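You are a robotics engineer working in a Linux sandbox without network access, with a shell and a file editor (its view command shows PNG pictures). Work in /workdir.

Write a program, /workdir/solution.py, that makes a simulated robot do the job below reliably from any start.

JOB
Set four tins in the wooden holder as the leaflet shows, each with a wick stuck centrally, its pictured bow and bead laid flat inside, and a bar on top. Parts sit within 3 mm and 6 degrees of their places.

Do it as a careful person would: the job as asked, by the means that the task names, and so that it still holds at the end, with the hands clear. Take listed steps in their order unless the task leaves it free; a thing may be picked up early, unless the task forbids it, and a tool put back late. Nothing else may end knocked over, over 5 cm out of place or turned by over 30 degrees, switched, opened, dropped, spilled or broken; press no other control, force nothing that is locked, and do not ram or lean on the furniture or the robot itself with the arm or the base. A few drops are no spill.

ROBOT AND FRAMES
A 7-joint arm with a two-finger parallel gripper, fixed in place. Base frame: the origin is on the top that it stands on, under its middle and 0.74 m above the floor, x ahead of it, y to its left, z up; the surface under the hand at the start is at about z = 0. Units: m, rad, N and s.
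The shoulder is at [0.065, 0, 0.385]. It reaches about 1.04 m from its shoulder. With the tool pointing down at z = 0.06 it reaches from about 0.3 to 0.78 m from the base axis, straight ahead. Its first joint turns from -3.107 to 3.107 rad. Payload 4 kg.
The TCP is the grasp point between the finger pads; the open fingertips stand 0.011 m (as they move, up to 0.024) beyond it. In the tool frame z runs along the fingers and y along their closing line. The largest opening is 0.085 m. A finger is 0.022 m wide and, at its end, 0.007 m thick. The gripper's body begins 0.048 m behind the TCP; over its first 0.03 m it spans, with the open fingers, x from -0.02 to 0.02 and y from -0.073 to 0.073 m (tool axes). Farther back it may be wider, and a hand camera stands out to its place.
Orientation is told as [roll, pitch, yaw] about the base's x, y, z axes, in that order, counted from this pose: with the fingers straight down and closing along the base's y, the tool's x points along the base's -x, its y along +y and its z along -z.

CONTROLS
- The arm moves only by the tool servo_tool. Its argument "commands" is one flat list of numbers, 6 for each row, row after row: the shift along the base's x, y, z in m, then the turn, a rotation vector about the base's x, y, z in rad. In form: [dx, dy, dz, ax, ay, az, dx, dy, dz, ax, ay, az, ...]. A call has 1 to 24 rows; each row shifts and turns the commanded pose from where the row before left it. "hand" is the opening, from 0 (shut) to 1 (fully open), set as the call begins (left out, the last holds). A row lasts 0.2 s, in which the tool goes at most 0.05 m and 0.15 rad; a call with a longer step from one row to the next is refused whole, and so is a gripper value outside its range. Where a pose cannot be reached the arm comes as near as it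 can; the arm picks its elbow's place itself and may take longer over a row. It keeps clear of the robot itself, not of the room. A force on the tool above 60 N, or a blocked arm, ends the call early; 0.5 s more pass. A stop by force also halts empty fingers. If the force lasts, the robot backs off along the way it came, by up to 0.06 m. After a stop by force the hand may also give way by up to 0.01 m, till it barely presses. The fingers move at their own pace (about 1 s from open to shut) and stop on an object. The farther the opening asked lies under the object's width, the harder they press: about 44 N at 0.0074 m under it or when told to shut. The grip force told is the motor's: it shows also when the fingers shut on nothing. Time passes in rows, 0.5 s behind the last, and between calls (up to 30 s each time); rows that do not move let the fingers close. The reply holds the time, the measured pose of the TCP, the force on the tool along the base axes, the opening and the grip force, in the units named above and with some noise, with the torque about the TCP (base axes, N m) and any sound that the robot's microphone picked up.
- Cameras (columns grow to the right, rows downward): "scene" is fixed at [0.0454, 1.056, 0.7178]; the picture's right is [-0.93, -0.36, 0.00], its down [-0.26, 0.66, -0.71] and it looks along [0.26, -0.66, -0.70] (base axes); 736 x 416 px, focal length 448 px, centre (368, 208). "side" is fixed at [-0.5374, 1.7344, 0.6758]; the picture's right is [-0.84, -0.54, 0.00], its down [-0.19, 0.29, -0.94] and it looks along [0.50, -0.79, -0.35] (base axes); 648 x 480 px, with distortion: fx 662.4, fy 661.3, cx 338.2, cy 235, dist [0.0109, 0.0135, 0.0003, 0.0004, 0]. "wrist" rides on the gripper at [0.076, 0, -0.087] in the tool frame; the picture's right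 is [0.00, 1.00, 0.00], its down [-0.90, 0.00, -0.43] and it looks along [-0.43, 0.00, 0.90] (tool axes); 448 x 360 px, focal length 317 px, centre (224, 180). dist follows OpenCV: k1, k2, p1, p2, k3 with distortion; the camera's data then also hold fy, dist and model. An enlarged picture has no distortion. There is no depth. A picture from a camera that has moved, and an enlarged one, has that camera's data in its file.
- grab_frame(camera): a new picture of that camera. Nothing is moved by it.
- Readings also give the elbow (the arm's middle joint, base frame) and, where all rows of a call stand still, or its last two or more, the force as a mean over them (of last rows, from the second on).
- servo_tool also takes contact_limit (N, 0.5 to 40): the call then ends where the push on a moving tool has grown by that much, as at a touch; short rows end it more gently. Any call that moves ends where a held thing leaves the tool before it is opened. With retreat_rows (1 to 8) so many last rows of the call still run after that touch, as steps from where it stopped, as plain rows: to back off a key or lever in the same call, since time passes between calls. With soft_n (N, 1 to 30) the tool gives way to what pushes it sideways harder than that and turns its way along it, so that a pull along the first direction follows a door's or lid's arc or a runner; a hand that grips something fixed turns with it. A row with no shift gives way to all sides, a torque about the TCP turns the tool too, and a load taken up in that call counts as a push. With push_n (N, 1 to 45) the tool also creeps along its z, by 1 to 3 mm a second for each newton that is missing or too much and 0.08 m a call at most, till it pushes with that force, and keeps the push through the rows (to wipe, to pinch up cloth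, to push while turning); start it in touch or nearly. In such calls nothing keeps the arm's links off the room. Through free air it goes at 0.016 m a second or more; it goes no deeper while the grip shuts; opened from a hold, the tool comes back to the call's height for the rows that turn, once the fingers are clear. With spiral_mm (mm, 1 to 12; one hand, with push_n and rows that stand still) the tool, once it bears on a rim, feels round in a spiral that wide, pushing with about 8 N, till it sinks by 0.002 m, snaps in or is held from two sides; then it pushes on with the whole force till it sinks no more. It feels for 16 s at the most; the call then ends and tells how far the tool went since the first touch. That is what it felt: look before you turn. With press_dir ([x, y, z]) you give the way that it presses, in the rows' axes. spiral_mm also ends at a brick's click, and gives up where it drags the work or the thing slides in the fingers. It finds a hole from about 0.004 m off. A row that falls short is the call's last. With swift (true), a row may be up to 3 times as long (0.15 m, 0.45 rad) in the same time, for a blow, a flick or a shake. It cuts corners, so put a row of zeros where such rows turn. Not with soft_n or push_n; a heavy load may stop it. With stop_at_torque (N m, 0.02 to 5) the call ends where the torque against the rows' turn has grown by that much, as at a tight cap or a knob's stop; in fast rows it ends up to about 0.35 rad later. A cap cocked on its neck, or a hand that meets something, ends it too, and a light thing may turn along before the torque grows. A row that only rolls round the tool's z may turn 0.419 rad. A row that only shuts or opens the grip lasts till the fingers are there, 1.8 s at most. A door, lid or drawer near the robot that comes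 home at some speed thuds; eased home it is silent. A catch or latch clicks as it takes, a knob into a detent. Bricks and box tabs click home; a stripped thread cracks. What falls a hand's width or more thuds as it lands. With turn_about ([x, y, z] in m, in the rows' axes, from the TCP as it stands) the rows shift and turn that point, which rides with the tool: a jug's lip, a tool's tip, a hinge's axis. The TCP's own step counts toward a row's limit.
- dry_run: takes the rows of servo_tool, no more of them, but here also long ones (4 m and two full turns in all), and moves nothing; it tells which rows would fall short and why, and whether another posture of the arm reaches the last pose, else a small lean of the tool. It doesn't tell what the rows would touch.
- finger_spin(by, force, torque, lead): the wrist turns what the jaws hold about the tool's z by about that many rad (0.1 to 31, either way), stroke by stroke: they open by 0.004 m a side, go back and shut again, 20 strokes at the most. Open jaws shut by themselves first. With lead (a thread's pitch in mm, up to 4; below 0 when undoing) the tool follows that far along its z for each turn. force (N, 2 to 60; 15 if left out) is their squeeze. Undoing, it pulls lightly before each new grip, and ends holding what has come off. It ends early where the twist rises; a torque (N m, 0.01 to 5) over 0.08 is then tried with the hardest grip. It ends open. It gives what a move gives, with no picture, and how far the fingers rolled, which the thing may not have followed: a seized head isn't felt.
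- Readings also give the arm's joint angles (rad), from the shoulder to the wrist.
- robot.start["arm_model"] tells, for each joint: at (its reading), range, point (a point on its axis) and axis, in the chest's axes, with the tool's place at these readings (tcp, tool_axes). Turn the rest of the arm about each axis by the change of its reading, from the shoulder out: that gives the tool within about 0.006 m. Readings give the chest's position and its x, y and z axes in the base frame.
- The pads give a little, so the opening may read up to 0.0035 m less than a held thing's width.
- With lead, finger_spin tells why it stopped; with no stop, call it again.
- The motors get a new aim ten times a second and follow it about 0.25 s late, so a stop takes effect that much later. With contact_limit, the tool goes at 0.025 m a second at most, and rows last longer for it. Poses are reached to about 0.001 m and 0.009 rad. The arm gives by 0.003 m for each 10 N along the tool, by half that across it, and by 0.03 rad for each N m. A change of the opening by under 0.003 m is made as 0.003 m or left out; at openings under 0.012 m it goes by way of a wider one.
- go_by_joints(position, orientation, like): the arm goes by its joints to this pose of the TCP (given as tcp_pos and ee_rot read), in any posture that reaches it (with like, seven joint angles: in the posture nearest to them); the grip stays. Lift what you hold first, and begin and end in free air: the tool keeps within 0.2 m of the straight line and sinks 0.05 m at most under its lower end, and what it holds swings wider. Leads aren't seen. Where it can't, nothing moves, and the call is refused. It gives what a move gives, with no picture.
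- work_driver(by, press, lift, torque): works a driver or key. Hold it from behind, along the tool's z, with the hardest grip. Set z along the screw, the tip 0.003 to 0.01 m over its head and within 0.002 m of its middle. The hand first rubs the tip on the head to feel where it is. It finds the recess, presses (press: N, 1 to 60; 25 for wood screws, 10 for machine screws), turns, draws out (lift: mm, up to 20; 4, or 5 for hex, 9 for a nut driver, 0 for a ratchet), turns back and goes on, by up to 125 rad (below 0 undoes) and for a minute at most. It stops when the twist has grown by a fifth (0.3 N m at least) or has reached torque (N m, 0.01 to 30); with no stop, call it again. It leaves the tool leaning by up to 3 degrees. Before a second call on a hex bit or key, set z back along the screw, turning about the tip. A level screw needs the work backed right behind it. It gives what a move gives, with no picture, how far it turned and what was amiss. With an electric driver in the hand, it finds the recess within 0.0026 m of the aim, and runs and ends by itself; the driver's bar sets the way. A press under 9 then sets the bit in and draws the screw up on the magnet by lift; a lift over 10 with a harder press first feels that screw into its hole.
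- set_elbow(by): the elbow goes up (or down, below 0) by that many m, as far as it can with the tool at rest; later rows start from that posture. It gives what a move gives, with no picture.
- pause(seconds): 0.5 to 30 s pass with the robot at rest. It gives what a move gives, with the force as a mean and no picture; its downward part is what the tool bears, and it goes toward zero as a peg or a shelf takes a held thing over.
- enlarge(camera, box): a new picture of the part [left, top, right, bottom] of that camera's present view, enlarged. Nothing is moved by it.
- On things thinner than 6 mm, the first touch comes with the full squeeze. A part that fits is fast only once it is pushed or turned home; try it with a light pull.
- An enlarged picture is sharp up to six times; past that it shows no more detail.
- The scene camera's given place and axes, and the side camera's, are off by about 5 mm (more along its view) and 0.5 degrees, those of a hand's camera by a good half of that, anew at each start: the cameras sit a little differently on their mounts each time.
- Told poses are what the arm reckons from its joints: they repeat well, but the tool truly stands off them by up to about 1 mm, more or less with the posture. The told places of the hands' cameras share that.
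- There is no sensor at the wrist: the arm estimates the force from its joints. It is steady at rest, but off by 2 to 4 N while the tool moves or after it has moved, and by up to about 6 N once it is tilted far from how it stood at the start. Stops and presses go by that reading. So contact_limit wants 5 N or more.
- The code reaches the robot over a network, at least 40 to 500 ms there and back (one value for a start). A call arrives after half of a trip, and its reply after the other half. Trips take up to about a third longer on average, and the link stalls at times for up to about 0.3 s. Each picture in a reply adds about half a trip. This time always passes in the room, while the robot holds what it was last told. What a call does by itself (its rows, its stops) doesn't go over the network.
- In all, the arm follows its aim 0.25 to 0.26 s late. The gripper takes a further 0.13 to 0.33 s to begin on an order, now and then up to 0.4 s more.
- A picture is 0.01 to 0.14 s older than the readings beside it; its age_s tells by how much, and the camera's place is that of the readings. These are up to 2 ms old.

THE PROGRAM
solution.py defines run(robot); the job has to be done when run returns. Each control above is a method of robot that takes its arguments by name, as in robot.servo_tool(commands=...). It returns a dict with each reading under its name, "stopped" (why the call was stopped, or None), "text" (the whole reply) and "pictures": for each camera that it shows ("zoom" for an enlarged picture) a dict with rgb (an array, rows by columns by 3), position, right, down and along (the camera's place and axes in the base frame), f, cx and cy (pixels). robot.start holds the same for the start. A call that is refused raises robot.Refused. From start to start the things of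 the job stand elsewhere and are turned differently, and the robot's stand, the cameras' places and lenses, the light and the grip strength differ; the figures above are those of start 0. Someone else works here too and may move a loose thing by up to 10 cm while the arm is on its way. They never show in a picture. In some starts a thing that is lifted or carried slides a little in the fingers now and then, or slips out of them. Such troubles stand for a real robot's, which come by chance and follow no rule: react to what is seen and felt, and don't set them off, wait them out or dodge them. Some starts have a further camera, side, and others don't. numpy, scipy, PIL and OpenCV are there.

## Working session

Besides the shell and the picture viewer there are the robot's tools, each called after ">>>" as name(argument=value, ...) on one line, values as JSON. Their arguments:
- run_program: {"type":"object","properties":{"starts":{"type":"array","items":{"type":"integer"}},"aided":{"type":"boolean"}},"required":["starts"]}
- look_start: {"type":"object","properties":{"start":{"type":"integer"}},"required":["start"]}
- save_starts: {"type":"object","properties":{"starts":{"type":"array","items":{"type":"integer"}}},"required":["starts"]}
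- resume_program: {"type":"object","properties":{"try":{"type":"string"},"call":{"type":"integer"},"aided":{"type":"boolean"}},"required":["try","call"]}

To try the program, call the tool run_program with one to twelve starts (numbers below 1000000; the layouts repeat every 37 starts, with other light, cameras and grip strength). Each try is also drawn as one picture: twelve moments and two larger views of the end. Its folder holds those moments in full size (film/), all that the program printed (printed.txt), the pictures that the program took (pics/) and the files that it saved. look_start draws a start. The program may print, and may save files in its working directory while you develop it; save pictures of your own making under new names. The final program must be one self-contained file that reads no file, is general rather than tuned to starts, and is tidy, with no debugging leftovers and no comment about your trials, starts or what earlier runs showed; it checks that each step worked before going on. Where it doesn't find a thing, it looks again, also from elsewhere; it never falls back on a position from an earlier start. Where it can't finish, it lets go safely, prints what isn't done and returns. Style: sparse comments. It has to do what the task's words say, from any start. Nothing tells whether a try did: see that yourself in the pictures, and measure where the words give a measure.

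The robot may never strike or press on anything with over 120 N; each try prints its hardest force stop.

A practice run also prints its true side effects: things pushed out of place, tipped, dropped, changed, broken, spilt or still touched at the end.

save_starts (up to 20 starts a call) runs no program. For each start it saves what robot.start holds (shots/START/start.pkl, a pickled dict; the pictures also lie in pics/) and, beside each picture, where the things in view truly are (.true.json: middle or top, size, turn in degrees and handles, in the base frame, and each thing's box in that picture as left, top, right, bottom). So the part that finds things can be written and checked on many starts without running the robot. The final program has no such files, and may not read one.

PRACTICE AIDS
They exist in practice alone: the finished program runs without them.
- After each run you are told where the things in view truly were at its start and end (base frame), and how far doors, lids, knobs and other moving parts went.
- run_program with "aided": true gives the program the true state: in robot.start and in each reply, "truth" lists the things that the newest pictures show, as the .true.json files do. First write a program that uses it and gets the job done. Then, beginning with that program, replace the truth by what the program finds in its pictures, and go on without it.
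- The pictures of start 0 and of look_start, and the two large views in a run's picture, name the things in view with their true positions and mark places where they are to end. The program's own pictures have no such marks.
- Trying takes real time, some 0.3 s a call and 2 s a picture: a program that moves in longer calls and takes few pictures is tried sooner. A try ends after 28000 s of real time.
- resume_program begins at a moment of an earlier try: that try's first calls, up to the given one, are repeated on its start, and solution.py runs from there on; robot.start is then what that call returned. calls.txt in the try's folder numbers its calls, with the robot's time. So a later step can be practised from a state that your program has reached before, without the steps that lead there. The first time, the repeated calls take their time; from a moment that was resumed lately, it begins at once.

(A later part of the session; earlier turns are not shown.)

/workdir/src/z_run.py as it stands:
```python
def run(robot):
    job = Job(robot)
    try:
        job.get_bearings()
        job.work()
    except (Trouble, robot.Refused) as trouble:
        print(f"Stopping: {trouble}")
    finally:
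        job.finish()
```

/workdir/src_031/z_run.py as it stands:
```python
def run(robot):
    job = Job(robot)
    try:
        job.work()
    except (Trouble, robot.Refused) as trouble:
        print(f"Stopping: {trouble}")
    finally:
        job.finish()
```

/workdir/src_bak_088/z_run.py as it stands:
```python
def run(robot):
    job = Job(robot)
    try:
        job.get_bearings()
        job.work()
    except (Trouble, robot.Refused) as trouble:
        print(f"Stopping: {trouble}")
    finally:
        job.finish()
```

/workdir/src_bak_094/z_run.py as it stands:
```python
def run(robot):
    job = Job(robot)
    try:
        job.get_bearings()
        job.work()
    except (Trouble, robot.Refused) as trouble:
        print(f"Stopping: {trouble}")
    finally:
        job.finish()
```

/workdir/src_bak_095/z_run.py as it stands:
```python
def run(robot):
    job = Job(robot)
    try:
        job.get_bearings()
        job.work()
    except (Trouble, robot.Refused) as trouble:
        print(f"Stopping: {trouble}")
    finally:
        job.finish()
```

>>> resume_program(try="095_start7", call=132)

```text
start 7: the program ran to its end; ended at 246 s after 72 calls; force stops 0; side effects: none; picture: runs/100_start7/film.png
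truly, at the start (base frame, m): unwicked tin middle [0.147, 0.636, 0.013], turned 106.0 degrees; tabbed wick middle [0.111, 0.25, 0.027], turned 172.0 degrees; puffy black bow middle [0.251, 0.247, 0.008], turned -80.0 degrees; large yellow bead middle [0.209, 0.201, 0.011], turned -90.0 degrees; wick bar middle [0.351, 0.48, 0.006], turned 100.0 degrees; unwicked tin middle [0.489, 0.673, 0.013], turned 3.0 degrees; tabbed wick middle [0.366, 0.173, 0.027], turned 12.0 degrees; puffy red bow middle [0.167, 0.247, 0.008], turned -105.0 degrees; large green bead middle [0.293, 0.201, 0.011], turned -90.0 degrees; wick bar middle [0.253, 0.562, 0.006], turned 114.0 degrees; unwicked tin middle [0.093, 0.33, 0.013], turned -83.0 degrees; tabbed wick middle [0.179, 0.135, 0.007], turned 0.0 degrees; puffy blue bow middle [0.293, 0.247, 0.008], turned -90.0 degrees; large pink bead middle [0.167, 0.201, 0.011], turned -90.0 degrees; wick bar middle [0.069, 0.717, 0.006], turned 166.0 degrees; unwicked tin middle [0.06, 0.42, 0.013], turned 48.0 degrees
truly, at the end (base frame, m): unwicked tin middle [0.147, 0.636, 0.013], turned 106.0 degrees; tabbed wick middle [0.111, 0.25, 0.027], turned 172.0 degrees; puffy black bow middle [0.251, 0.247, 0.008], turned -80.0 degrees; large yellow bead middle [0.209, 0.201, 0.011], turned -90.0 degrees; wick bar middle [0.351, 0.48, 0.006], turned 100.0 degrees; unwicked tin middle [0.489, 0.673, 0.013], turned 3.0 degrees; puffy red bow middle [0.167, 0.247, 0.008], turned -105.0 degrees; large green bead middle [0.073, 0.406, 0.009], turned -7.0 degrees; wick bar middle [0.253, 0.562, 0.006], turned 114.0 degrees; unwicked tin middle [0.093, 0.33, 0.013], turned -83.0 degrees; tabbed wick middle [0.179, 0.135, 0.007], turned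 0.0 degrees; puffy blue bow middle [0.293, 0.247, 0.008], turned -90.0 degrees; large pink bead middle [0.167, 0.201, 0.011], turned -90.0 degrees; wick bar middle [0.069, 0.717, 0.006], turned 166.0 degrees; unwicked tin middle [0.072, 0.421, 0.013], turned 51.0 degrees; puffy purple bow middle [0.209, 0.247, 0.008], turned -70.0 degrees
lost bead
0 r4.9 s3.1 18.4>18.4/1.2s:0.0 | r5.0 s3.4 17.9>17.9/1.1s:0.1
1 r4.8 s2.9 17.9>17.9/1.5s:0.1 | r5.0 s3.0 17.9>17.9/1.5s:-0.0
2 r5.2 s3.1 18.9>18.9/1.2s:-0.0
Not done: tin 1, tin 2, tin 3, tin 4, wick 1, wick 2, wick 3, wick 4, bow 1, bow 2, bow 3, bow 4, bead 1, bead 2, bead 3, bead 4, bar 1, bar 2, bar 3, bar 4
real 30
```

```bash
cd /workdir && wc -l src/*.py && ls runs | tail -20 && cat build.sh
```

```text
   113 src/a_head.py
   233 src/b_hand.py
   181 src/c_view.py
   655 src/d_find.py
   214 src/e_world.py
   190 src/f_grips.py
  1214 src/g_job.py
     9 src/z_run.py
  2809 total
091_start2
092_start2
093_start2
094_start14
094_start16
094_start18
094_start19
094_start4
094_start7
095_start1
095_start14
095_start16
095_start18
095_start4
095_start7
096_start7
097_start7
098_start7
099_start7
100_start7
#!/bin/bash
cat src/[a-y]_*.py ${1:-src/z_run.py} > solution.py
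```

```bash
cd /workdir && cat src/a_head.py src/f_grips.py
```

```text
"""Sets four candle tins in their holder, each with a wick, a bow, a bead and a bar."""
import itertools
from collections import Counter
from dataclasses import dataclass, field, replace
from functools import cached_property, partial

import cv2
import numpy as np
from scipy import ndimage
from scipy.optimize import least_squares, minimize
from scipy.spatial import cKDTree
from scipy.spatial.transform import Rotation

UP = np.array([0.0, 0.0, 1.0])

# Sizes in metres. The holder's x runs from a label to its pocket, its y along the bars.
HOLDER_LOW, HOLDER_HIGH, HOLDER_TOP = np.array([-0.099, -0.0885]), np.array([0.0885, 0.0885]), 0.014
POCKETS = np.array([[-0.046, 0.043], [0.046, 0.043], [0.046, -0.043], [-0.046, -0.043]])
POCKET_R, POCKET_FLOOR = 0.026, 0.006
LABELS, LABEL_HALF = POCKETS + [-0.041, 0.0], np.array([0.0076, 0.024])
DISCS, SYMBOLS = LABELS + [0.0, -0.0134], LABELS + [0.0, 0.0091]
TIN_R, TIN_FOOT_R, TIN_H, TIN_FLOOR, FLOOR_R = 0.029, 0.023, 0.026, 0.002, 0.0221
WICK_H, TAB_R, STEM_R = 0.054, 0.0075, 0.00115
BAR_HALF, BAR_H = np.array([0.038, 0.007]), 0.011
BEAD_R, BEAD_MID, BEAD_H, BORE_R = 0.0074, 0.007, 0.014, 0.0009
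BOW_HALF, BOW_H = np.array([0.0065, 0.0115]), 0.008


class Trouble(Exception):
    """A step did not work out."""


def unit(angle):
    return np.array([np.cos(angle), np.sin(angle), 0.0])


def normal(v):
    return v / (np.linalg.norm(v, axis=-1, keepdims=True) + 1e-12)


def wrap(angle):
    return (angle + np.pi) % (2 * np.pi) - np.pi


def heading(v):
    return np.arctan2(v[1], v[0])


def turn(rotvec):
    return Rotation.from_rotvec(rotvec).as_matrix()


def at_height(p, z):
    return np.array([p[0], p[1], z])


def apart(a, b):
    return float(np.hypot(a[0] - b[0], a[1] - b[1]))


def all_round(count=24):
    return np.arange(count) * 2 * np.pi / count


def ring(radius, z, n=36):
    a = all_round(n)
    return np.column_stack([radius * np.cos(a), radius * np.sin(a), np.full(n, z)])


def corners(low, high):
    return np.array(list(itertools.product(*zip(low, high))), float)


def lattice(low, high, step):
    axes = [np.linspace(a, b, int(np.ceil((b - a) / step)) + 1) for a, b in zip(low, high)]
    return np.stack(np.meshgrid(*axes), -1).reshape(-1, len(axes))


@dataclass
class Frame:
    """A place and a heading on the bench."""
    origin: np.ndarray
    yaw: float = 0.0

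    def out(self, local, z=0.0):
        local = np.asarray(local, float)
        return (at_height(self.origin, z) + local[..., :1] * unit(self.yaw)
                + local[..., 1:2] * unit(self.yaw + np.pi / 2))

    def into(self, points):
        d = np.asarray(points)[..., :2] - self.origin[:2]
        return np.stack([d @ unit(self.yaw)[:2], d @ unit(self.yaw + np.pi / 2)[:2]], -1)


class Grid:
    """A square raster about the origin of a frame; columns follow its x and rows its y."""

    def __init__(self, frame, half, step):
        self.frame, self.step, self.mid = frame, step, int(round(half / step))
        axis = np.arange(-self.mid, self.mid + 1) * step
        self.local = np.stack(np.meshgrid(axis, axis), -1)
        self.shape = self.local.shape[:2]

    def points(self, z):
        return self.frame.out(self.local, z)

    def place(self, col, row, z=0.0):
        return self.frame.out((np.array([col, row]) - self.mid) * self.step, z)

    def cell(self, points):
        return self.frame.into(points) / self.step + self.mid


# ---------------------------------------------------------------- ways to take a part

KNOT_X = 0.0013


@dataclass
class Grip:
    pose: Pose
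    wide: float  # the opening on the way in and out
    width: float  # the opening on the part
    squeeze: float  # the opening asked
    cost: float
    direct: bool = False  # whether the part can go to its place in this grip
    rights: bool = False  # whether the part is to be turned upright, or rolled over, in this grip
    doubt: float = 0.0  # how far the width may be off

    @property
    def hover(self):
        return self.pose.backed(0.065)


def pad_on(point, axes, gap, across=0.0, back=0.0):
    """The pose that brings a spot between the pads, `back` from their tips, to a point."""
    return Pose(point - axes @ np.array([across, 0, tip_reach(gap) - back]), axes)


def pitched(side, degrees):
    """Tool axes leaning about the closing line; above 0 the hand leans away from its camera."""
    return tool_axes(side, np.radians(degrees), side + np.pi)


def low_corner(degrees):
    return -PAD_HALF * np.clip(degrees / 25, -1, 1)


def tips_at(pose, gaps, z):
    return pose.moved((z - min(lowest(pose, finger_boxes(gap)) for gap in gaps)) * UP)


def carried(pose, part, foot, yaw):
    """The pose that keeps the hand's hold on a part when that is at another place."""
    spin = turn((yaw - part.yaw) * UP)
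    return Pose(foot + spin @ (pose.p - part.foot), spin @ pose.axes)


def laid(part, foot, yaw):
    """A part as it rests on the bare bench; a lying wick slopes down from its tab."""
    if part.lying:
        return replace(part, foot=at_height(foot, TAB_R), yaw=yaw, axis=np.cos(0.12) * unit(yaw) - np.sin(0.12) * UP)
    return replace(part, foot=at_height(foot, 0.0), yaw=yaw, axis=UP.copy())


def rolling_way(part):
    """Where the top of a bow or a bar goes when that is rolled about its length."""
    return part.yaw + np.pi / 2 * (part.kind == "bar")


def righting(part):
    """The turn that stands a wick up or levels a bar, or that rolls a bow or a bar on to its next side."""
    if part.leaning:
        return Rotation.align_vectors([UP], [part.axis])[0].as_matrix()
    return turn(np.radians(83) * np.cross(UP, unit(rolling_way(part))))


def rolling_grips(part, point, wide, width):
    """Grips by the two ends, with the hand leaning against the way of the roll."""
    for lean in (47, -36):
        axes = pitched(rolling_way(part) + np.pi * (lean < 0), lean)
        pose = pad_on(point, axes, width, low_corner(lean) * (part.kind == "bow"))
        yield Grip(tips_at(pose, (wide, width), part.foot[2] + 0.0007), wide, width, width - 0.004, -1.5, rights=True)


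def tin_grips(tin, world):
    """A tin that is to be tipped out is taken with the hand leaning the other way."""
    for side, lean in itertools.product(all_round(), (0, 10, -10, 20, -20, 30, -30, 38, 45) if tin.flat else (-38, -32, -26)):
        pose = pad_on(tin.foot + (TIN_H - 0.0005) * UP, pitched(side, lean), 0.057, back=0.0115)
        for wide in (0.072, 0.066):
            cost = abs(lean) / 30 if tin.flat else (38 + lean) / 10
            yield Grip(pose, wide, 0.0572, 0.054, cost + (wide < 0.07) * 0.5, direct=tin.flat and abs(lean) <= 30)


def wick_grips(wick, world):
    if not wick.lying:
        for side, lean in itertools.product(all_round(), (0, 10, -10, 20, -20, 30, -30)):
            pose = pad_on(wick.foot + 0.042 * wick.axis, pitched(side, lean), 0.0023, back=0.01)
            yield Grip(pose, 0.018, 0.0023, 0.0, abs(lean) / 30, direct=lean == 0 and not wick.leaning)
        return
    for flip in (0, 1):
        side = wick.yaw + flip * np.pi
        if wick.foot[2] < TAB_R + 0.0015 and world.floor(wick.foot + WICK_H * wick.axis) == 0 and wick.axis[2] < -0.08:
            for lean, cost in ((52, -0.9), (49, -0.5)) if flip else ((-44, -1.0), (-40, -0.6)):
                pose = pad_on(wick.foot + 0.034 * wick.axis, pitched(side, lean), 0.0023, low_corner(lean))
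                yield Grip(tips_at(pose, [0.0023], 0.0), 0.016, 0.0023, 0.0, cost, rights=True)
        for spot, lean, wide in itertools.product((0.02, 0.025, 0.03, 0.036, 0.044), (0, 15, -15, 30, -30), (0.014, 0.009)):
            point = wick.foot + spot * wick.axis
            pose = pad_on(point, pitched(side, lean), 0.0023, low_corner(lean))
            yield Grip(tips_at(pose, [0.0023], max(world.floor(point), point[2] - 0.003)), wide, 0.0023, 0.0,
                       1.5 + abs(lean) / 30 + abs(spot - 0.025) * 30 + (wide < 0.01) * 0.4
                       + 3 * ramp(point[2] - world.floor(point), 0.003, 0.002))  # the pads ride up on a stem that lies flat
        for across, lean in itertools.product((0.0, 0.007, -0.007), (0, 15, -15, 30, -30)):
            pose = pad_on(wick.foot + 0.0008 * wick.axis, pitched(side, lean), 2 * TAB_R, across)
            under = max(world.floor(point) for point in pose.out(corners((-PAD_HALF, -0.018, 0.02), (PAD_HALF, 0.018, 0.02))))
            pose = tips_at(pose, [2 * TAB_R], max(under + 0.0005, wick.foot[2] - 0.004))
            if pose.into(wick.foot)[2] < tip_reach(2 * TAB_R) and abs(pose.into(wick.foot)[0]) < 0.009:
                yield Grip(pose, 0.021, 0.0146, 0.012, 2.6 + abs(lean) / 30 + 30 * abs(across))


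def bow_grips(bow, world):
    """The pads take the tips of the loops with their very edge, so that they fit into the tin."""
    if not bow.flat:
        yield from rolling_grips(bow, bow.frame.out([KNOT_X, 0]), 0.032, 0.0229)
    for flip, lean in itertools.product((0, 1), (0, 8, -8, 16, -16, 24, -24)):
        side = bow.yaw + flip * np.pi
        edge = (1 - 2 * flip) if lean == 0 else -np.sign(lean)
        outward = edge * (1 - 2 * flip)
        corner = bow.frame.out([KNOT_X + outward * (0.0007 if lean == 0 else 0.003), 0], bow.foot[2] + 0.002)
        yield Grip(pad_on(corner, pitched(side, lean), 0.0229, edge * PAD_HALF), 0.032, 0.0229, 0.019,
                   abs(lean) / 30, direct=bow.flat and lean == 0)


def bead_grips(bead, world):
    """The pads take the bead with a corner, and so high that it hardly falls when they open above the bow.

    In a tin they straddle the wick, and a slight lean keeps them off the bow.
    """
    tin, width = world.tin_at(bead.foot), 0.0136
    if tin:
        for aside, flip in itertools.product((0, 0.15, -0.15, 0.3, -0.3), (0, 1)):
            inward = heading(tin.foot - bead.foot) + aside
            corner = bead.middle - 0.0003 * UP - 0.0022 * unit(inward)
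            pose = pad_on(corner, pitched(inward + flip * np.pi, 4 - 8 * flip), width, (2 * flip - 1) * PAD_HALF)
            yield Grip(pose, 0.0172, width, 0.011, 2 * abs(aside) + 0.3 * flip)
        return
    for side, (lean, edge) in itertools.product(all_round(), ((0, -1), (0, 1), (16, -1), (-16, 1), (26, -1), (-26, 1))):
        beyond, below = (0.003, 0.0025) if lean else (0.0025, -0.0009)
        corner = bead.middle - below * UP + edge * beyond * unit(side)
        yield Grip(pad_on(corner, pitched(side, lean), width, edge * PAD_HALF), 0.022, width if lean else 0.0131, 0.0105,
                   abs(lean) / 30 + 0.3 * (edge > 0), direct=not lean)


def bar_grips(bar, world):
    if bar.leaning:
        spin = righting(bar).T
        for grip in bar_grips(replace(bar, axis=UP), world):
            if not grip.rights and grip.width < 0.02:
                yield replace(grip, pose=Pose(bar.foot + spin @ (grip.pose.p - bar.foot), spin @ grip.pose.axes), rights=True)
        return
    if not bar.flat and not world.on_holder(bar.foot):
        yield from rolling_grips(bar, bar.foot, FULL_GAP, 0.076)
    wide, width, doubt = (0.026, 0.014, 0.0) if bar.flat else (0.029, 0.0115, 0.0045)
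    for flip, lean, roll in itertools.product((0, np.pi), (0, 10, -10, 20, -20, 30, -30, 38, 44), (0, 12, -12)):
        z = bar.foot[2] + (0.0015 if lean or roll else 0.004)
        side = bar.yaw + flip
        axes = pitched(side, lean) @ turn([np.radians(roll), 0, 0])
        for shift in (0, 0.015, -0.015, 0.028, -0.028, 0.036, -0.036):
            pose = pad_on(bar.foot + 0.004 * UP + shift * unit(side), axes, width, low_corner(lean))
            yield Grip(tips_at(pose, (wide, width), z), wide, width, width - doubt - 0.003, abs(lean) / 30 + abs(roll) / 8 + (shift / 0.028) ** 2,
                       direct=bar.flat and abs(lean) <= 10 and not roll and not shift, doubt=doubt)
        side = bar.yaw + flip + np.pi / 2
        for shift in () if roll else (0, 0.005, -0.005):
            pose = pad_on(bar.foot + 0.004 * UP + shift * unit(side), pitched(side, lean), 0.076, 0.7 * low_corner(lean))
            yield Grip(tips_at(pose, (FULL_GAP, 0.076), z), FULL_GAP, 0.076, 0.073, abs(lean) / 30 + abs(shift) * 20 + 0.5)


def raking_poses(part, way):
    """The shut fingertips on top of a part, and their lean. A stem rolls under them, so they cross it with their length."""
    if part.lying:
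        top = part.foot + 0.028 * part.axis + STEM_R * UP
        for side, lean in itertools.product((way, way + np.pi), (0, 12, -12, 22, -22, 32, -32)):
            axes = tool_axes(side, np.radians(lean), side + np.pi / 2)
            yield tips_at(pad_on(top - 0.007 * unit(way) - 0.007 * np.sign(lean) * unit(side + np.pi / 2), axes, 0.0), [0.0], top[2]), lean
    elif part.kind != "wick":
        for side, lean in itertools.product(all_round(), (0, 20, 30, 38, 45)):
            yield tips_at(pad_on(part.middle, pitched(side, lean), 0.0, low_corner(lean)), [0.0], body_points(part)[:, 2].max()), lean


GRIPS = {"tin": tin_grips, "wick": wick_grips, "bow": bow_grips, "bead": bead_grips, "bar": bar_grips}


def strain(pose):
    """How near a pose takes the arm to its stops, or to rolling its forearm over."""
    _, below, beside = wrist_bend(pose)
    return (0.5 * (pose.twist / 2.75) ** 4 + 0.3 * ramp(np.hypot(*pose.wrist[:2]), 0.28, 0.25)
            + 0.8 * ramp(abs(beside) - 0.7 * max(below, 0), 0.03, 0.25))


def risk(room):
    return 1.5 * ramp(room, 0.007, 0.0) + (4 - 1000 * room if room < 0 else 0)
```

```bash
cd /workdir && sed -n 1,420p src/g_job.py
```

```text
# ---------------------------------------------------------------- the job

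# The places along the holder's x, from the middle of a pocket. The wick's tab tilts a bow that lies well over it,
# so the wick and the bow each give way by a part of what is allowed.
PLACE = {"tin": 0.0, "wick": 0.0, "bow": 0.00935, "bead": -0.0126, "bar": 0.0}
WICK_OUT, BOW_DROP, BOW_OUTMOST, BOW_CLEAR, BEAD_CLEAR = -0.0018, 0.011, 0.0113, 0.0128, 0.0117
BAR_SEAT = TIN_H - 0.002
GOOD_FIT = {"tin": 0.55, "wick": 0.45, "bow": 0.55, "bead": 0.55, "bar": 0.4}
SURE_FIT = 0.8


class Slid(Trouble):
    """The part is still held, but no longer as it was taken."""


class NoGrip(Trouble):
    """The hand cannot get at a part where it lies."""


class Gone(Trouble):
    """A part that was put in its place is not to be seen there."""

    def __init__(self, part):
        super().__init__(f"the {part.kind} is not in its place")
        self.part = part


class Job:
    def __init__(self, robot):
        self.robot, self.arm = robot, Arm(robot)
        self.mount = np.zeros(7)
        self.holder = self.world = None
        self.done = {kind: [None] * 4 for kind in ("tin", "wick", "bow", "bead", "bar")}
        self.play = np.zeros((4, 3))  # how far each tin stands off the middle of its pocket
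        self.label_errors = np.zeros((4, 3))  # how far off its place the camera shows each label
        self.bow_back = 0.0078  # how far behind a bow's middle the fingers meet it
        self.held = self.grip = None
        self.lost = False  # whether things may lie elsewhere than they are known to
        self.ghosts, self.failed_grips, self.surveys = [], [], 0
        self.fetched, self.setbacks, self.redone = {}, Counter(), Counter()
        self.unchecked, self.jolted = set(), set()  # pockets to look into; pockets whose wick may have come loose

    # ---- looking

    def picture(self):
        return View(self.robot.grab_frame(camera="wrist")["pictures"]["wrist"], self.arm.gap).mounted(self.mount)

    def enlarged(self, box):
        return self.robot.enlarge(camera="wrist", box=[int(round(x)) for x in box])["pictures"]["zoom"]

    def sharp_picture(self):
        h, w = self.robot.start["pictures"]["wrist"]["rgb"].shape[:2]
        tiles = [[self.enlarged([x, y, x + w / 2, y + h / 2]) for x in (0, w / 2)] for y in (0, h / 2)]
        return View(stitch(tiles), self.arm.gap).mounted(self.mount)

    def close_up(self, point, half):
        lens = self.robot.start["pictures"]["wrist"]
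        size = np.array(lens["rgb"].shape[1::-1], float)
        d = CAMERA_AXES @ (self.arm.pose.into(point) - CAMERA_AT) - self.mount[:3]
        reach = size / 2 * np.clip(2 * lens["f"] * half / d[2] / size[1], 1 / 6, 1)
        middle = np.clip([lens["cx"], lens["cy"]] + lens["f"] * d[:2] / d[2], reach, size - reach)
        return View(self.enlarged([*(middle - reach), *(middle + reach)]), self.arm.gap).mounted(self.mount)

    def refit(self, part, views, **options):
        if part.kind == "wick":
            return fit_wick(views, part, **options)
        if part.kind in ("bow", "bead"):
            return fit_trinket(views, part, self.world.palette, self.world.of("wick"))
        if part.kind == "bar":
            return fit_bar(views, part) if part.flat else self.world.grounded(fit_loose_bar(views, part))
        return fit_tin(views, part)

    def look_at(self, part, **options):
        """The part as the hand's camera shows it from where the hand is."""
        view = self.close_up(part.middle, {"tin": 0.038, "wick": 0.034, "bar": 0.046}.get(part.kind, 0.02))
        if self.held and self.held.kind != part.kind:
            view.hide(hull_points(self.in_hand()))
        if part.kind == "wick":
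            options = {"lift": 0.0003, "held": self.held is not None, **options}
        return self.refit(part, [view], **options)

    def go_look(self, point, slants, unlike=(), distance=0.205):
        """Takes the camera to the handiest place over a point; gives the level part of its line of sight."""
        clearance, options = self.world.obstacles(), []
        for (rank, slant), side in itertools.product(enumerate(np.radians(slants)), all_round()):
            pose, way = camera_pose(point, distance, side, slant), np.sin(slant) * unit(side)
            if within_reach(pose):
                likeness = sum(3 * ramp(np.linalg.norm(way - other), 0.55, 0.1) for other in unlike)
                options.append((strain(pose) + 0.15 * abs(pose.twist - self.arm.twist) + 0.2 * rank + likeness, pose, way))
        for _, pose, way in sorted(options, key=lambda option: option[0]):
            if clearance(pose, self.arm.gap) > 0.012:
                self.travel(pose)
                return way
        raise Trouble("there is no place to look from")

    def look_round(self, point, half, count=2):
        """Close-ups of a place from several sides."""
        views, ways = [], []
        for _ in range(count):
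            ways.append(self.go_look(point, (-25, 25, -15, 15, 0), ways))
            views.append(self.close_up(point, half))
        return views

    def inspect(self, k):
        """Looks straight down at pocket k and measures what is in it against its label; tells whether the tin holds litter."""
        world, tin, label = self.world, self.done["tin"][k], self.holder.out(LABELS[k], HOLDER_TOP)
        self.arm.open_to(FULL_GAP)
        self.go_look(world.pocket(k) - 0.003 * unit(self.holder.yaw) * bool(self.done["bow"][k]), (0,))
        view = self.close_up(label, 0.036)
        pixel = find_label(view, self.holder, k)
        if pixel is not None:
            self.label_errors[k] = view.ray_to(pixel, HOLDER_TOP) - label
        off, view = self.label_errors[k], self.close_up(tin.middle, 0.034)
        for kind in ("bar", "tin", "wick", "bow", "bead"):
            part, covered = self.done[kind][k] or self.stray(kind, k), self.done["bar"][k] is not None
            if not part or (covered and kind == "wick"):
                continue
            seen = self.measure(replace(part, foot=part.foot + off), self.close_up(part.middle, 0.05) if kind == "bar" else view, tin)
            shift = at_height(seen.foot - off - part.foot, 0.0)
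            if not part.placed:
                if seen.score < SURE_FIT or np.linalg.norm(shift) > 0.005 or abs(self.twist_off(seen)) > 0.4:
                    continue
                world.parts = [p for p in world.parts if p.kind != kind or apart(p.foot, seen.foot) > 0.012] + [part]
                part.placed, self.done[kind][k] = True, part
            if seen.score < (SURE_FIT - 0.1 if kind == "bar" else GOOD_FIT[kind]):
                if not (covered and kind in ("bow", "bead")):
                    raise Gone(part)
                part.flat = False
                continue
            if kind == "wick" and self.done["bow"][k] and np.linalg.norm(shift) > 0.0009:
                self.jolted.add(k)
            for rider in [p for p in self.contents(k) if p.kind != "bar"] if part is tin else [part]:
                rider.foot = rider.foot + shift
            part.yaw, part.score, part.flat = seen.yaw, seen.score, seen.flat
            if kind == "bar":
                view.hide(hull_points(seen))
        self.play[k] = tin.foot - world.pocket(k)
        if np.linalg.norm(self.play[k]) > 0.002:
            raise Gone(tin)
        for part in self.contents(k)[1:] + [bead for bead in world.of("bead", placed=False) if world.tin_at(bead.foot)]:
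            view.hide(hull_points(part) + off)
        return gaudy_area(view, tin.foot + off, world.palette) > 50e-6

    def stray(self, kind, k):
        """A part that was lost sight of on its way to or from pocket k, as it would lie there."""
        part = self.fetched.get((kind, k))
        if not part or part in self.world.parts or kind == "wick" or not self.done["wick"][k]:
            return None
        return replace(part, foot=self.aim(kind, k), yaw=self.world.holder.yaw + np.pi / 2 * (kind == "bar"), placed=False)

    def measure(self, part, view, tin):
        """A part of a pocket, from above; a bow or a bead is searched for all over the tin."""
        if part.kind == "wick":
            return fit_tip(view, part)
        seen = self.refit(part, [view])
        if seen.score < 0.75 and part.kind in ("bow", "bead"):
            seen = max(seen, self.refit(spot_near(view, tin.foot, FLOOR_R, part, self.world.palette), [view]), key=lambda fit: fit.score)
        return replace(seen, flat=part.kind != "bead" or sees_through(view, seen))

    def overview(self, holder):
        """Pictures of the bench round the holder from well above everything; each call takes others."""
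        arm, views = self.arm, []
        arm.open_to(FULL_GAP)
        self.rise(0.31)
        stand = np.vstack([shell(*STAND, 0.02), shell(*POLE, 0.02)])
        frame = Frame(holder.origin, holder.yaw + 0.3 * np.sin(2.0 * self.surveys))
        for row, y in enumerate((-0.32, -0.16, 0.0, 0.16, 0.31)):
            for x in (0.19, 0.0, -0.19)[::1 - 2 * (row % 2)]:
                options = []
                for side, slant in itertools.product(all_round(), np.radians([0, 10, -10, 20, -20, 30, -30])):
                    pose = camera_pose(frame.out([x, y]), 0.41 / np.cos(slant), side, slant)
                    pose = pose.moved(max(0.0, 0.285 - lowest(pose, body_boxes(arm.gap) + finger_boxes(arm.gap))) * UP)
                    over_bench = min(apart(pose.wrist + SHOULDER, p) for p in np.linspace(SHOULDER, holder.origin, 5)) < 0.3
                    if within_reach(pose) and over_bench and apart(pose.p, holder.origin) < 0.42:
                        habit = 0.15 * abs(pose.twist - 0.8 * np.sin(2.5 * self.surveys)) + 0.1 * abs(pose.twist - arm.twist)
                        options.append((4 * abs(slant) + habit + ramp(arm_slopes(pose)[0], 0.22, 0.08), pose))
                for _, pose in sorted(options, key=lambda option: option[0]):
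                    path = sweep(arm.pose, arm.twist, pose)
                    if all(box_gap(p.into(stand), body_boxes(arm.gap)) > 0.03 for p in path[len(path) // 3:]):
                        arm.follow(path)
                        arm.raise_elbow()
                        if arm.wound(0.9):
                            arm.unwind()
                        arm.rest(1)
                        views.append(self.sharp_picture())
                        break
        self.surveys += 1
        return views

    def find_the_holder(self):
        arm, picture = self.arm, self.robot.start["pictures"]["scene"]
        for swing in (0.4, -0.8, 0.0):
            holder, score = find_holder(View(picture), SHOULDER, 0.8, 0.004, np.radians(np.arange(0, 360, 4)))
            if score > 0.72:
                return holder
            self.rise(0.33)
            aside = carried(arm.pose, Part("", SHOULDER), SHOULDER, swing)
            self.check(arm.follow(line(arm.pose, aside)))
            picture = self.robot.grab_frame(camera="scene")["pictures"]["scene"]
        raise Trouble("the holder was not found")

    def first_look(self):
        """Finds the holder and calibrates the hand's camera on its labels; gives the pictures of the bench."""
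        holder = self.find_the_holder()
        for retries in (2, 1, 0):
            views = self.overview(holder)
            matches = [find_holder(view, holder.origin, 0.04, 0.0015, holder.yaw + np.radians(quarter + np.arange(-6, 6.1, 1.5)))
                       for view in showing(views, holder.origin)[:3] for quarter in (0, 90, 180, 270)]
            holder = max([(holder, 0.0)] + matches, key=lambda match: match[1])[0]
            try:
                self.apply(*calibrate(views, holder), views)
                return views
            except Trouble:
                if not retries:
                    raise

    def get_bearings(self):
        """Maps the bench, with the calibration refined from near the holder."""
        views = self.first_look()
        self.world = World(views, self.holder)
        near, clearance = [], self.world.obstacles()
        for twist, slant, distance, aside in ((0, 0, 0.27, 0), (1.3, -0.35, 0.3, 0.03), (2.4, -0.05, 0.25, 0),
                                              (1.2, 0.1, 0.36, -0.09), (0, -0.45, 0.3, 0), (-1.2, 0.1, 0.33, 0.09),
                                              (-2.4, -0.27, 0.28, 0), (-1.4, 0, 0.24, 0)):
            side = heading(self.holder.origin - SHOULDER) + twist
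            pose = camera_pose(Frame(self.holder.origin, side).out([-0.02, aside], HOLDER_TOP), distance, side, slant)
            if within_reach(pose) and clearance(pose, FULL_GAP) > 0.02:
                self.travel(pose)
                near.append(self.picture())
        self.apply(*calibrate(views + near, self.holder), views)
        self.world.map(views)
        self.take_stock(views)
        self.apply(*calibrate(views + near, self.holder, self.feel_level()), views)

    def feel_level(self):
        """The bench's height as the shut fingers feel it on the floors of the empty pockets, or None."""
        arm, rises = self.arm, []
        arm.open_to(0.0)
        for k in range(4):
            pose = self.handiest([pad_on(self.world.pocket(k), tool_axes(side), 0.0) for side in self.holder.yaw + all_round(4)])
            if self.world.obstacles()(pose.moved(0.012 * UP), 0.0) > 0.002:
                self.travel(pose.moved(0.03 * UP))
                self.approach(pose, -UP, 0.006)
                if self.feel(-0.011 * UP) and abs(arm.pose.p[2] - pose.p[2]) < 0.003:
                    rises.append(arm.pose.p[2] - pose.p[2])
                self.check(arm.shift(0.03 * UP))
        return arm.level + np.median(rises) if rises else None

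    def apply(self, mount, holder, views):
        self.mount, self.holder, self.arm.level = mount, holder, mount[6]
        if self.world:
            self.world.holder = holder
        self.arm.note(self.arm.reply)
        for view in views:
            view.mounted(mount)

    def look_again(self):
        """Maps the bench anew. What is not where it was may have fallen there, any side up."""
        world, views = self.world, self.overview(self.holder)
        upright = [part for part in world.parts if part.flat]
        world.map(views)
        self.take_stock(views)
        self.lost = False
        for part in world.parts:
            if part.kind in ("bow", "bead", "bar") and not part.placed:
                part.flat = part.flat and any(other.kind == part.kind and apart(other.foot, part.foot) < 0.002 for other in upright)

    def take_stock(self, views):
        """Lists anew all the parts that are not in their places."""
        world = self.world
        world.parts = [part for part in world.parts if part.placed]
        area, palette = world.area, world.palette

        def fitted(spots):
            spots = [replace(p, foot=at_height(p.foot, world.floor(p.foot))) for p in spots if not world.cluttered(p.foot)]
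            return [self.refit(p, showing(views, p.foot + 0.01 * UP)[:4]) for p in spots[:150]]

        def keep(found, most=4):
            for part in sorted(found, key=lambda part: -part.score):
                others = world.of(part.kind)
                known, disproved = (sum(apart(part.middle, other.middle) < 0.009 for other in group) for group in (others, self.ghosts))
                if part.score > GOOD_FIT[part.kind] and len(others) < most and not known and disproved < 2:
                    world.parts.append(part)

        keep(fitted(spot_tins(views, area, palette)))
        keep(fitted(spot_bars(views, area, palette, world.holder)))
        if len(world.of("wick")) < 4:
            keep([world.grounded(wick) for wick in fitted(spot_standing_wicks(views, area, palette)) if wick.score > 0.55])
        if len(world.of("wick")) < 4:
            keep([fit_lying_wick(showing(views, wick.middle)[:4], wick)
                  for wick in spot_lying_wicks(views, area, palette) if not world.cluttered(wick.middle)])
        low = spot_trinkets(views, Grid(*area, 0.0008), 0.009, palette)
        high = spot_trinkets(views, Grid(world.holder, 0.12, 0.0008), HOLDER_TOP + 0.006, palette)
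        keep(fitted([p for p in low if world.floor(p.foot) < HOLDER_TOP] + [p for p in high if world.floor(p.foot) > TRAY_FLOOR]), most=12)
        missing = [kind for kind in ("bar", "wick") if len(world.of(kind)) < 4]
        near = self.holder_views() if missing else []
        if "bar" in missing:
            fits = [(fit_loose_bar(near, rod), rod.score) for rod in spot_rods(near, "bar", world)]
            keep([replace(bar, score=bar.score * score) for bar, score in fits])
        if "wick" in missing:
            keep([fit_lying_wick(near, rod) for rod in spot_rods(near, "wick", world)])

    def holder_views(self):
        """Sharp pictures of the holder from four sides, with the wicks and bars that are in their places masked."""
        views, ways = [], []
        for _ in range(4):
            ways.append(self.go_look(self.holder.origin + 0.02 * UP, (-20, 20, -12, 12, 0), ways, 0.3))
            views.append(self.sharp_picture())
        for view, part in itertools.product(views, self.world.of("bar", placed=True)):
            view.hide(hull_points(part))
        for view, part in itertools.product(views, self.world.of("wick", placed=True)):
            view.hide(np.vstack([part.foot + ring(0.002, z, 8) for z in (0.0, WICK_H)]))
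        return views

    # ---- moving

    def check(self, stopped):
        if stopped:
            raise Trouble(f"the arm was stopped: {stopped}")

    def load(self):
        if self.held is None:
            return []
        local = self.grip.pose.into(np.vstack([body_points(self.held), self.held.foot]))
        return [(local.min(0), local.max(0))]

    def rise(self, height):
        """Goes up to a height; where the arm meets something, it first comes nearer to its stand."""
        arm = self.arm
        for _ in range(3):
            stopped = arm.shift(max(0.0, height - arm.pose.p[2]) * UP, 0.03)
            if not stopped:
                break
            arm.shift(0.025 * unit(heading(-arm.pose.wrist)), 0.01)
        self.check(stopped)

    def fly(self, goal):
        """Goes to a pose no higher than the things on the way demand."""
        arm, load, clearance = self.arm, self.load(), self.world.obstacles([self.held], berth=0.008)
        for height in np.arange(min(arm.pose.p[2], goal.p[2], 0.33), 0.34, 0.012):
            up, over = arm.pose.above(height), goal.above(height)
            if all(clearance(pose, arm.gap, load) > 0.007 and lowest(pose, finger_boxes(arm.gap) + load) > 0.012
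                   for steps in (1, 3) for pose in sweep(up, arm.twist, over, steps)):
                break
        self.check(arm.follow(line(arm.pose, up) + [up] + sweep(up, arm.twist, over) + [over] + line(over, goal)))
        arm.raise_elbow()

    def travel(self, goal):
        arm, bearing = self.arm, heading(self.world.holder.origin - SHOULDER)
        for _ in range(3):
            if arm.wound():
                self.fly(Pose(at_height(SHOULDER + 0.37 * unit(bearing), 0.2), tool_axes(bearing + np.clip(arm.twist, -2.5, 2.5))))
                self.check(arm.unwind())
            self.fly(goal)
            if arm.at(goal, 0.06, 0.3) and not arm.at(goal, 0.002, 0.015):
                self.check(arm.follow(line(arm.pose, goal)))
            if arm.at(goal, 0.005, 0.05) and not arm.wound():
                break
        if not arm.at(goal, 0.005, 0.05):
            raise Trouble("the arm did not reach its pose")

    def approach(self, goal, way, last=0.008):
        """Goes along `way` to `last` before a pose and lines up with it there."""
        before = goal.moved(-last * way)
        self.check(self.arm.follow(line(self.arm.pose, before, 0.015)))
        self.check(self.arm.settle(before))

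    def close_in(self, goal, way=None):
        """Goes down beside a pose and then sideways into it, to be exact along that way or the holder's x."""
        arm, way = self.arm, -unit(self.holder.yaw) if way is None else way
        for _ in range(5):
            self.check(arm.shift(at_height(goal.p - 0.0016 * way - arm.pose.p, 0.0)))
            self.approach(goal.moved(-0.0016 * way), -UP, 0.0)
            self.check(arm.shift(at_height(goal.p - arm.pose.p, 0.0)))
            if abs((goal.p - arm.pose.p) @ way) < 0.0003 and apart(goal.p, arm.pose.p) < 0.0007:
                break

    def feel(self, by):
        """Goes on gently; tells whether that ended at a touch. A true touch stops the hand twice, or holds it back."""
        arm, way = self.arm, by / np.linalg.norm(by)
        goal, touch = arm.pose.p + by, None
        while arm.shift(by, 0.003, contact_limit=5):
            if self.held and not self.holding():
                raise Trouble(f"the {self.held.kind} slipped out")
            left = (goal - arm.pose.p) @ way
            if left < 0.0015 or (touch is not None and touch - left < 0.001):
                return True
            by, touch = left * way, left
        left = (goal - arm.pose.p) @ way
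        if left > 0.0016:
            self.check(arm.shift(-left * way))
        return left > 0.0016

    def holding(self):
        return abs(self.arm.gap - self.grip.width) < (0.0012 if self.grip.width < 0.01 else 0.0022)

    # ---- taking

    def aim(self, kind, k):
        """Where a part is to go in pocket k: halfway between what the pocket and what the tin ask for."""
        if kind == "tin":
            return self.world.pocket(k)
        tin = self.done["tin"][k]
        frame, floor = Frame(tin.foot - self.play[k] / 2, self.world.holder.yaw), tin.foot[2] + TIN_FLOOR
        if kind == "wick":
            return frame.out([frame.into(tin.foot)[0] + WICK_OUT, 0], floor)
        x, y = frame.into(self.done["wick"][k].foot)
        if kind == "bar":
            return frame.out([max(0.7 * x, -0.0015), y], tin.foot[2] + BAR_SEAT)
        if kind == "bead":
            return frame.out([min(x - BEAD_CLEAR, -0.012), frame.into(tin.foot)[1]], floor)
        return frame.out([min(x + BOW_CLEAR, BOW_OUTMOST), y / 2], floor)

    def places(self, part, grip, k):
        """How the part may end in pocket k, as (foot, yaw)."""
        yaws = {"tin": all_round(), "bow": [0.0], "bar": [np.pi / 2, -np.pi / 2],
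                "wick": part.yaw - heading(grip.pose.axes[:, 0]) + np.array([np.pi / 2, -np.pi / 2]),
                "bead": [part.yaw - heading(grip.pose.p - part.foot)]}[part.kind]
        return [(self.aim(part.kind, k), self.world.holder.yaw + yaw) for yaw in yaws]
```

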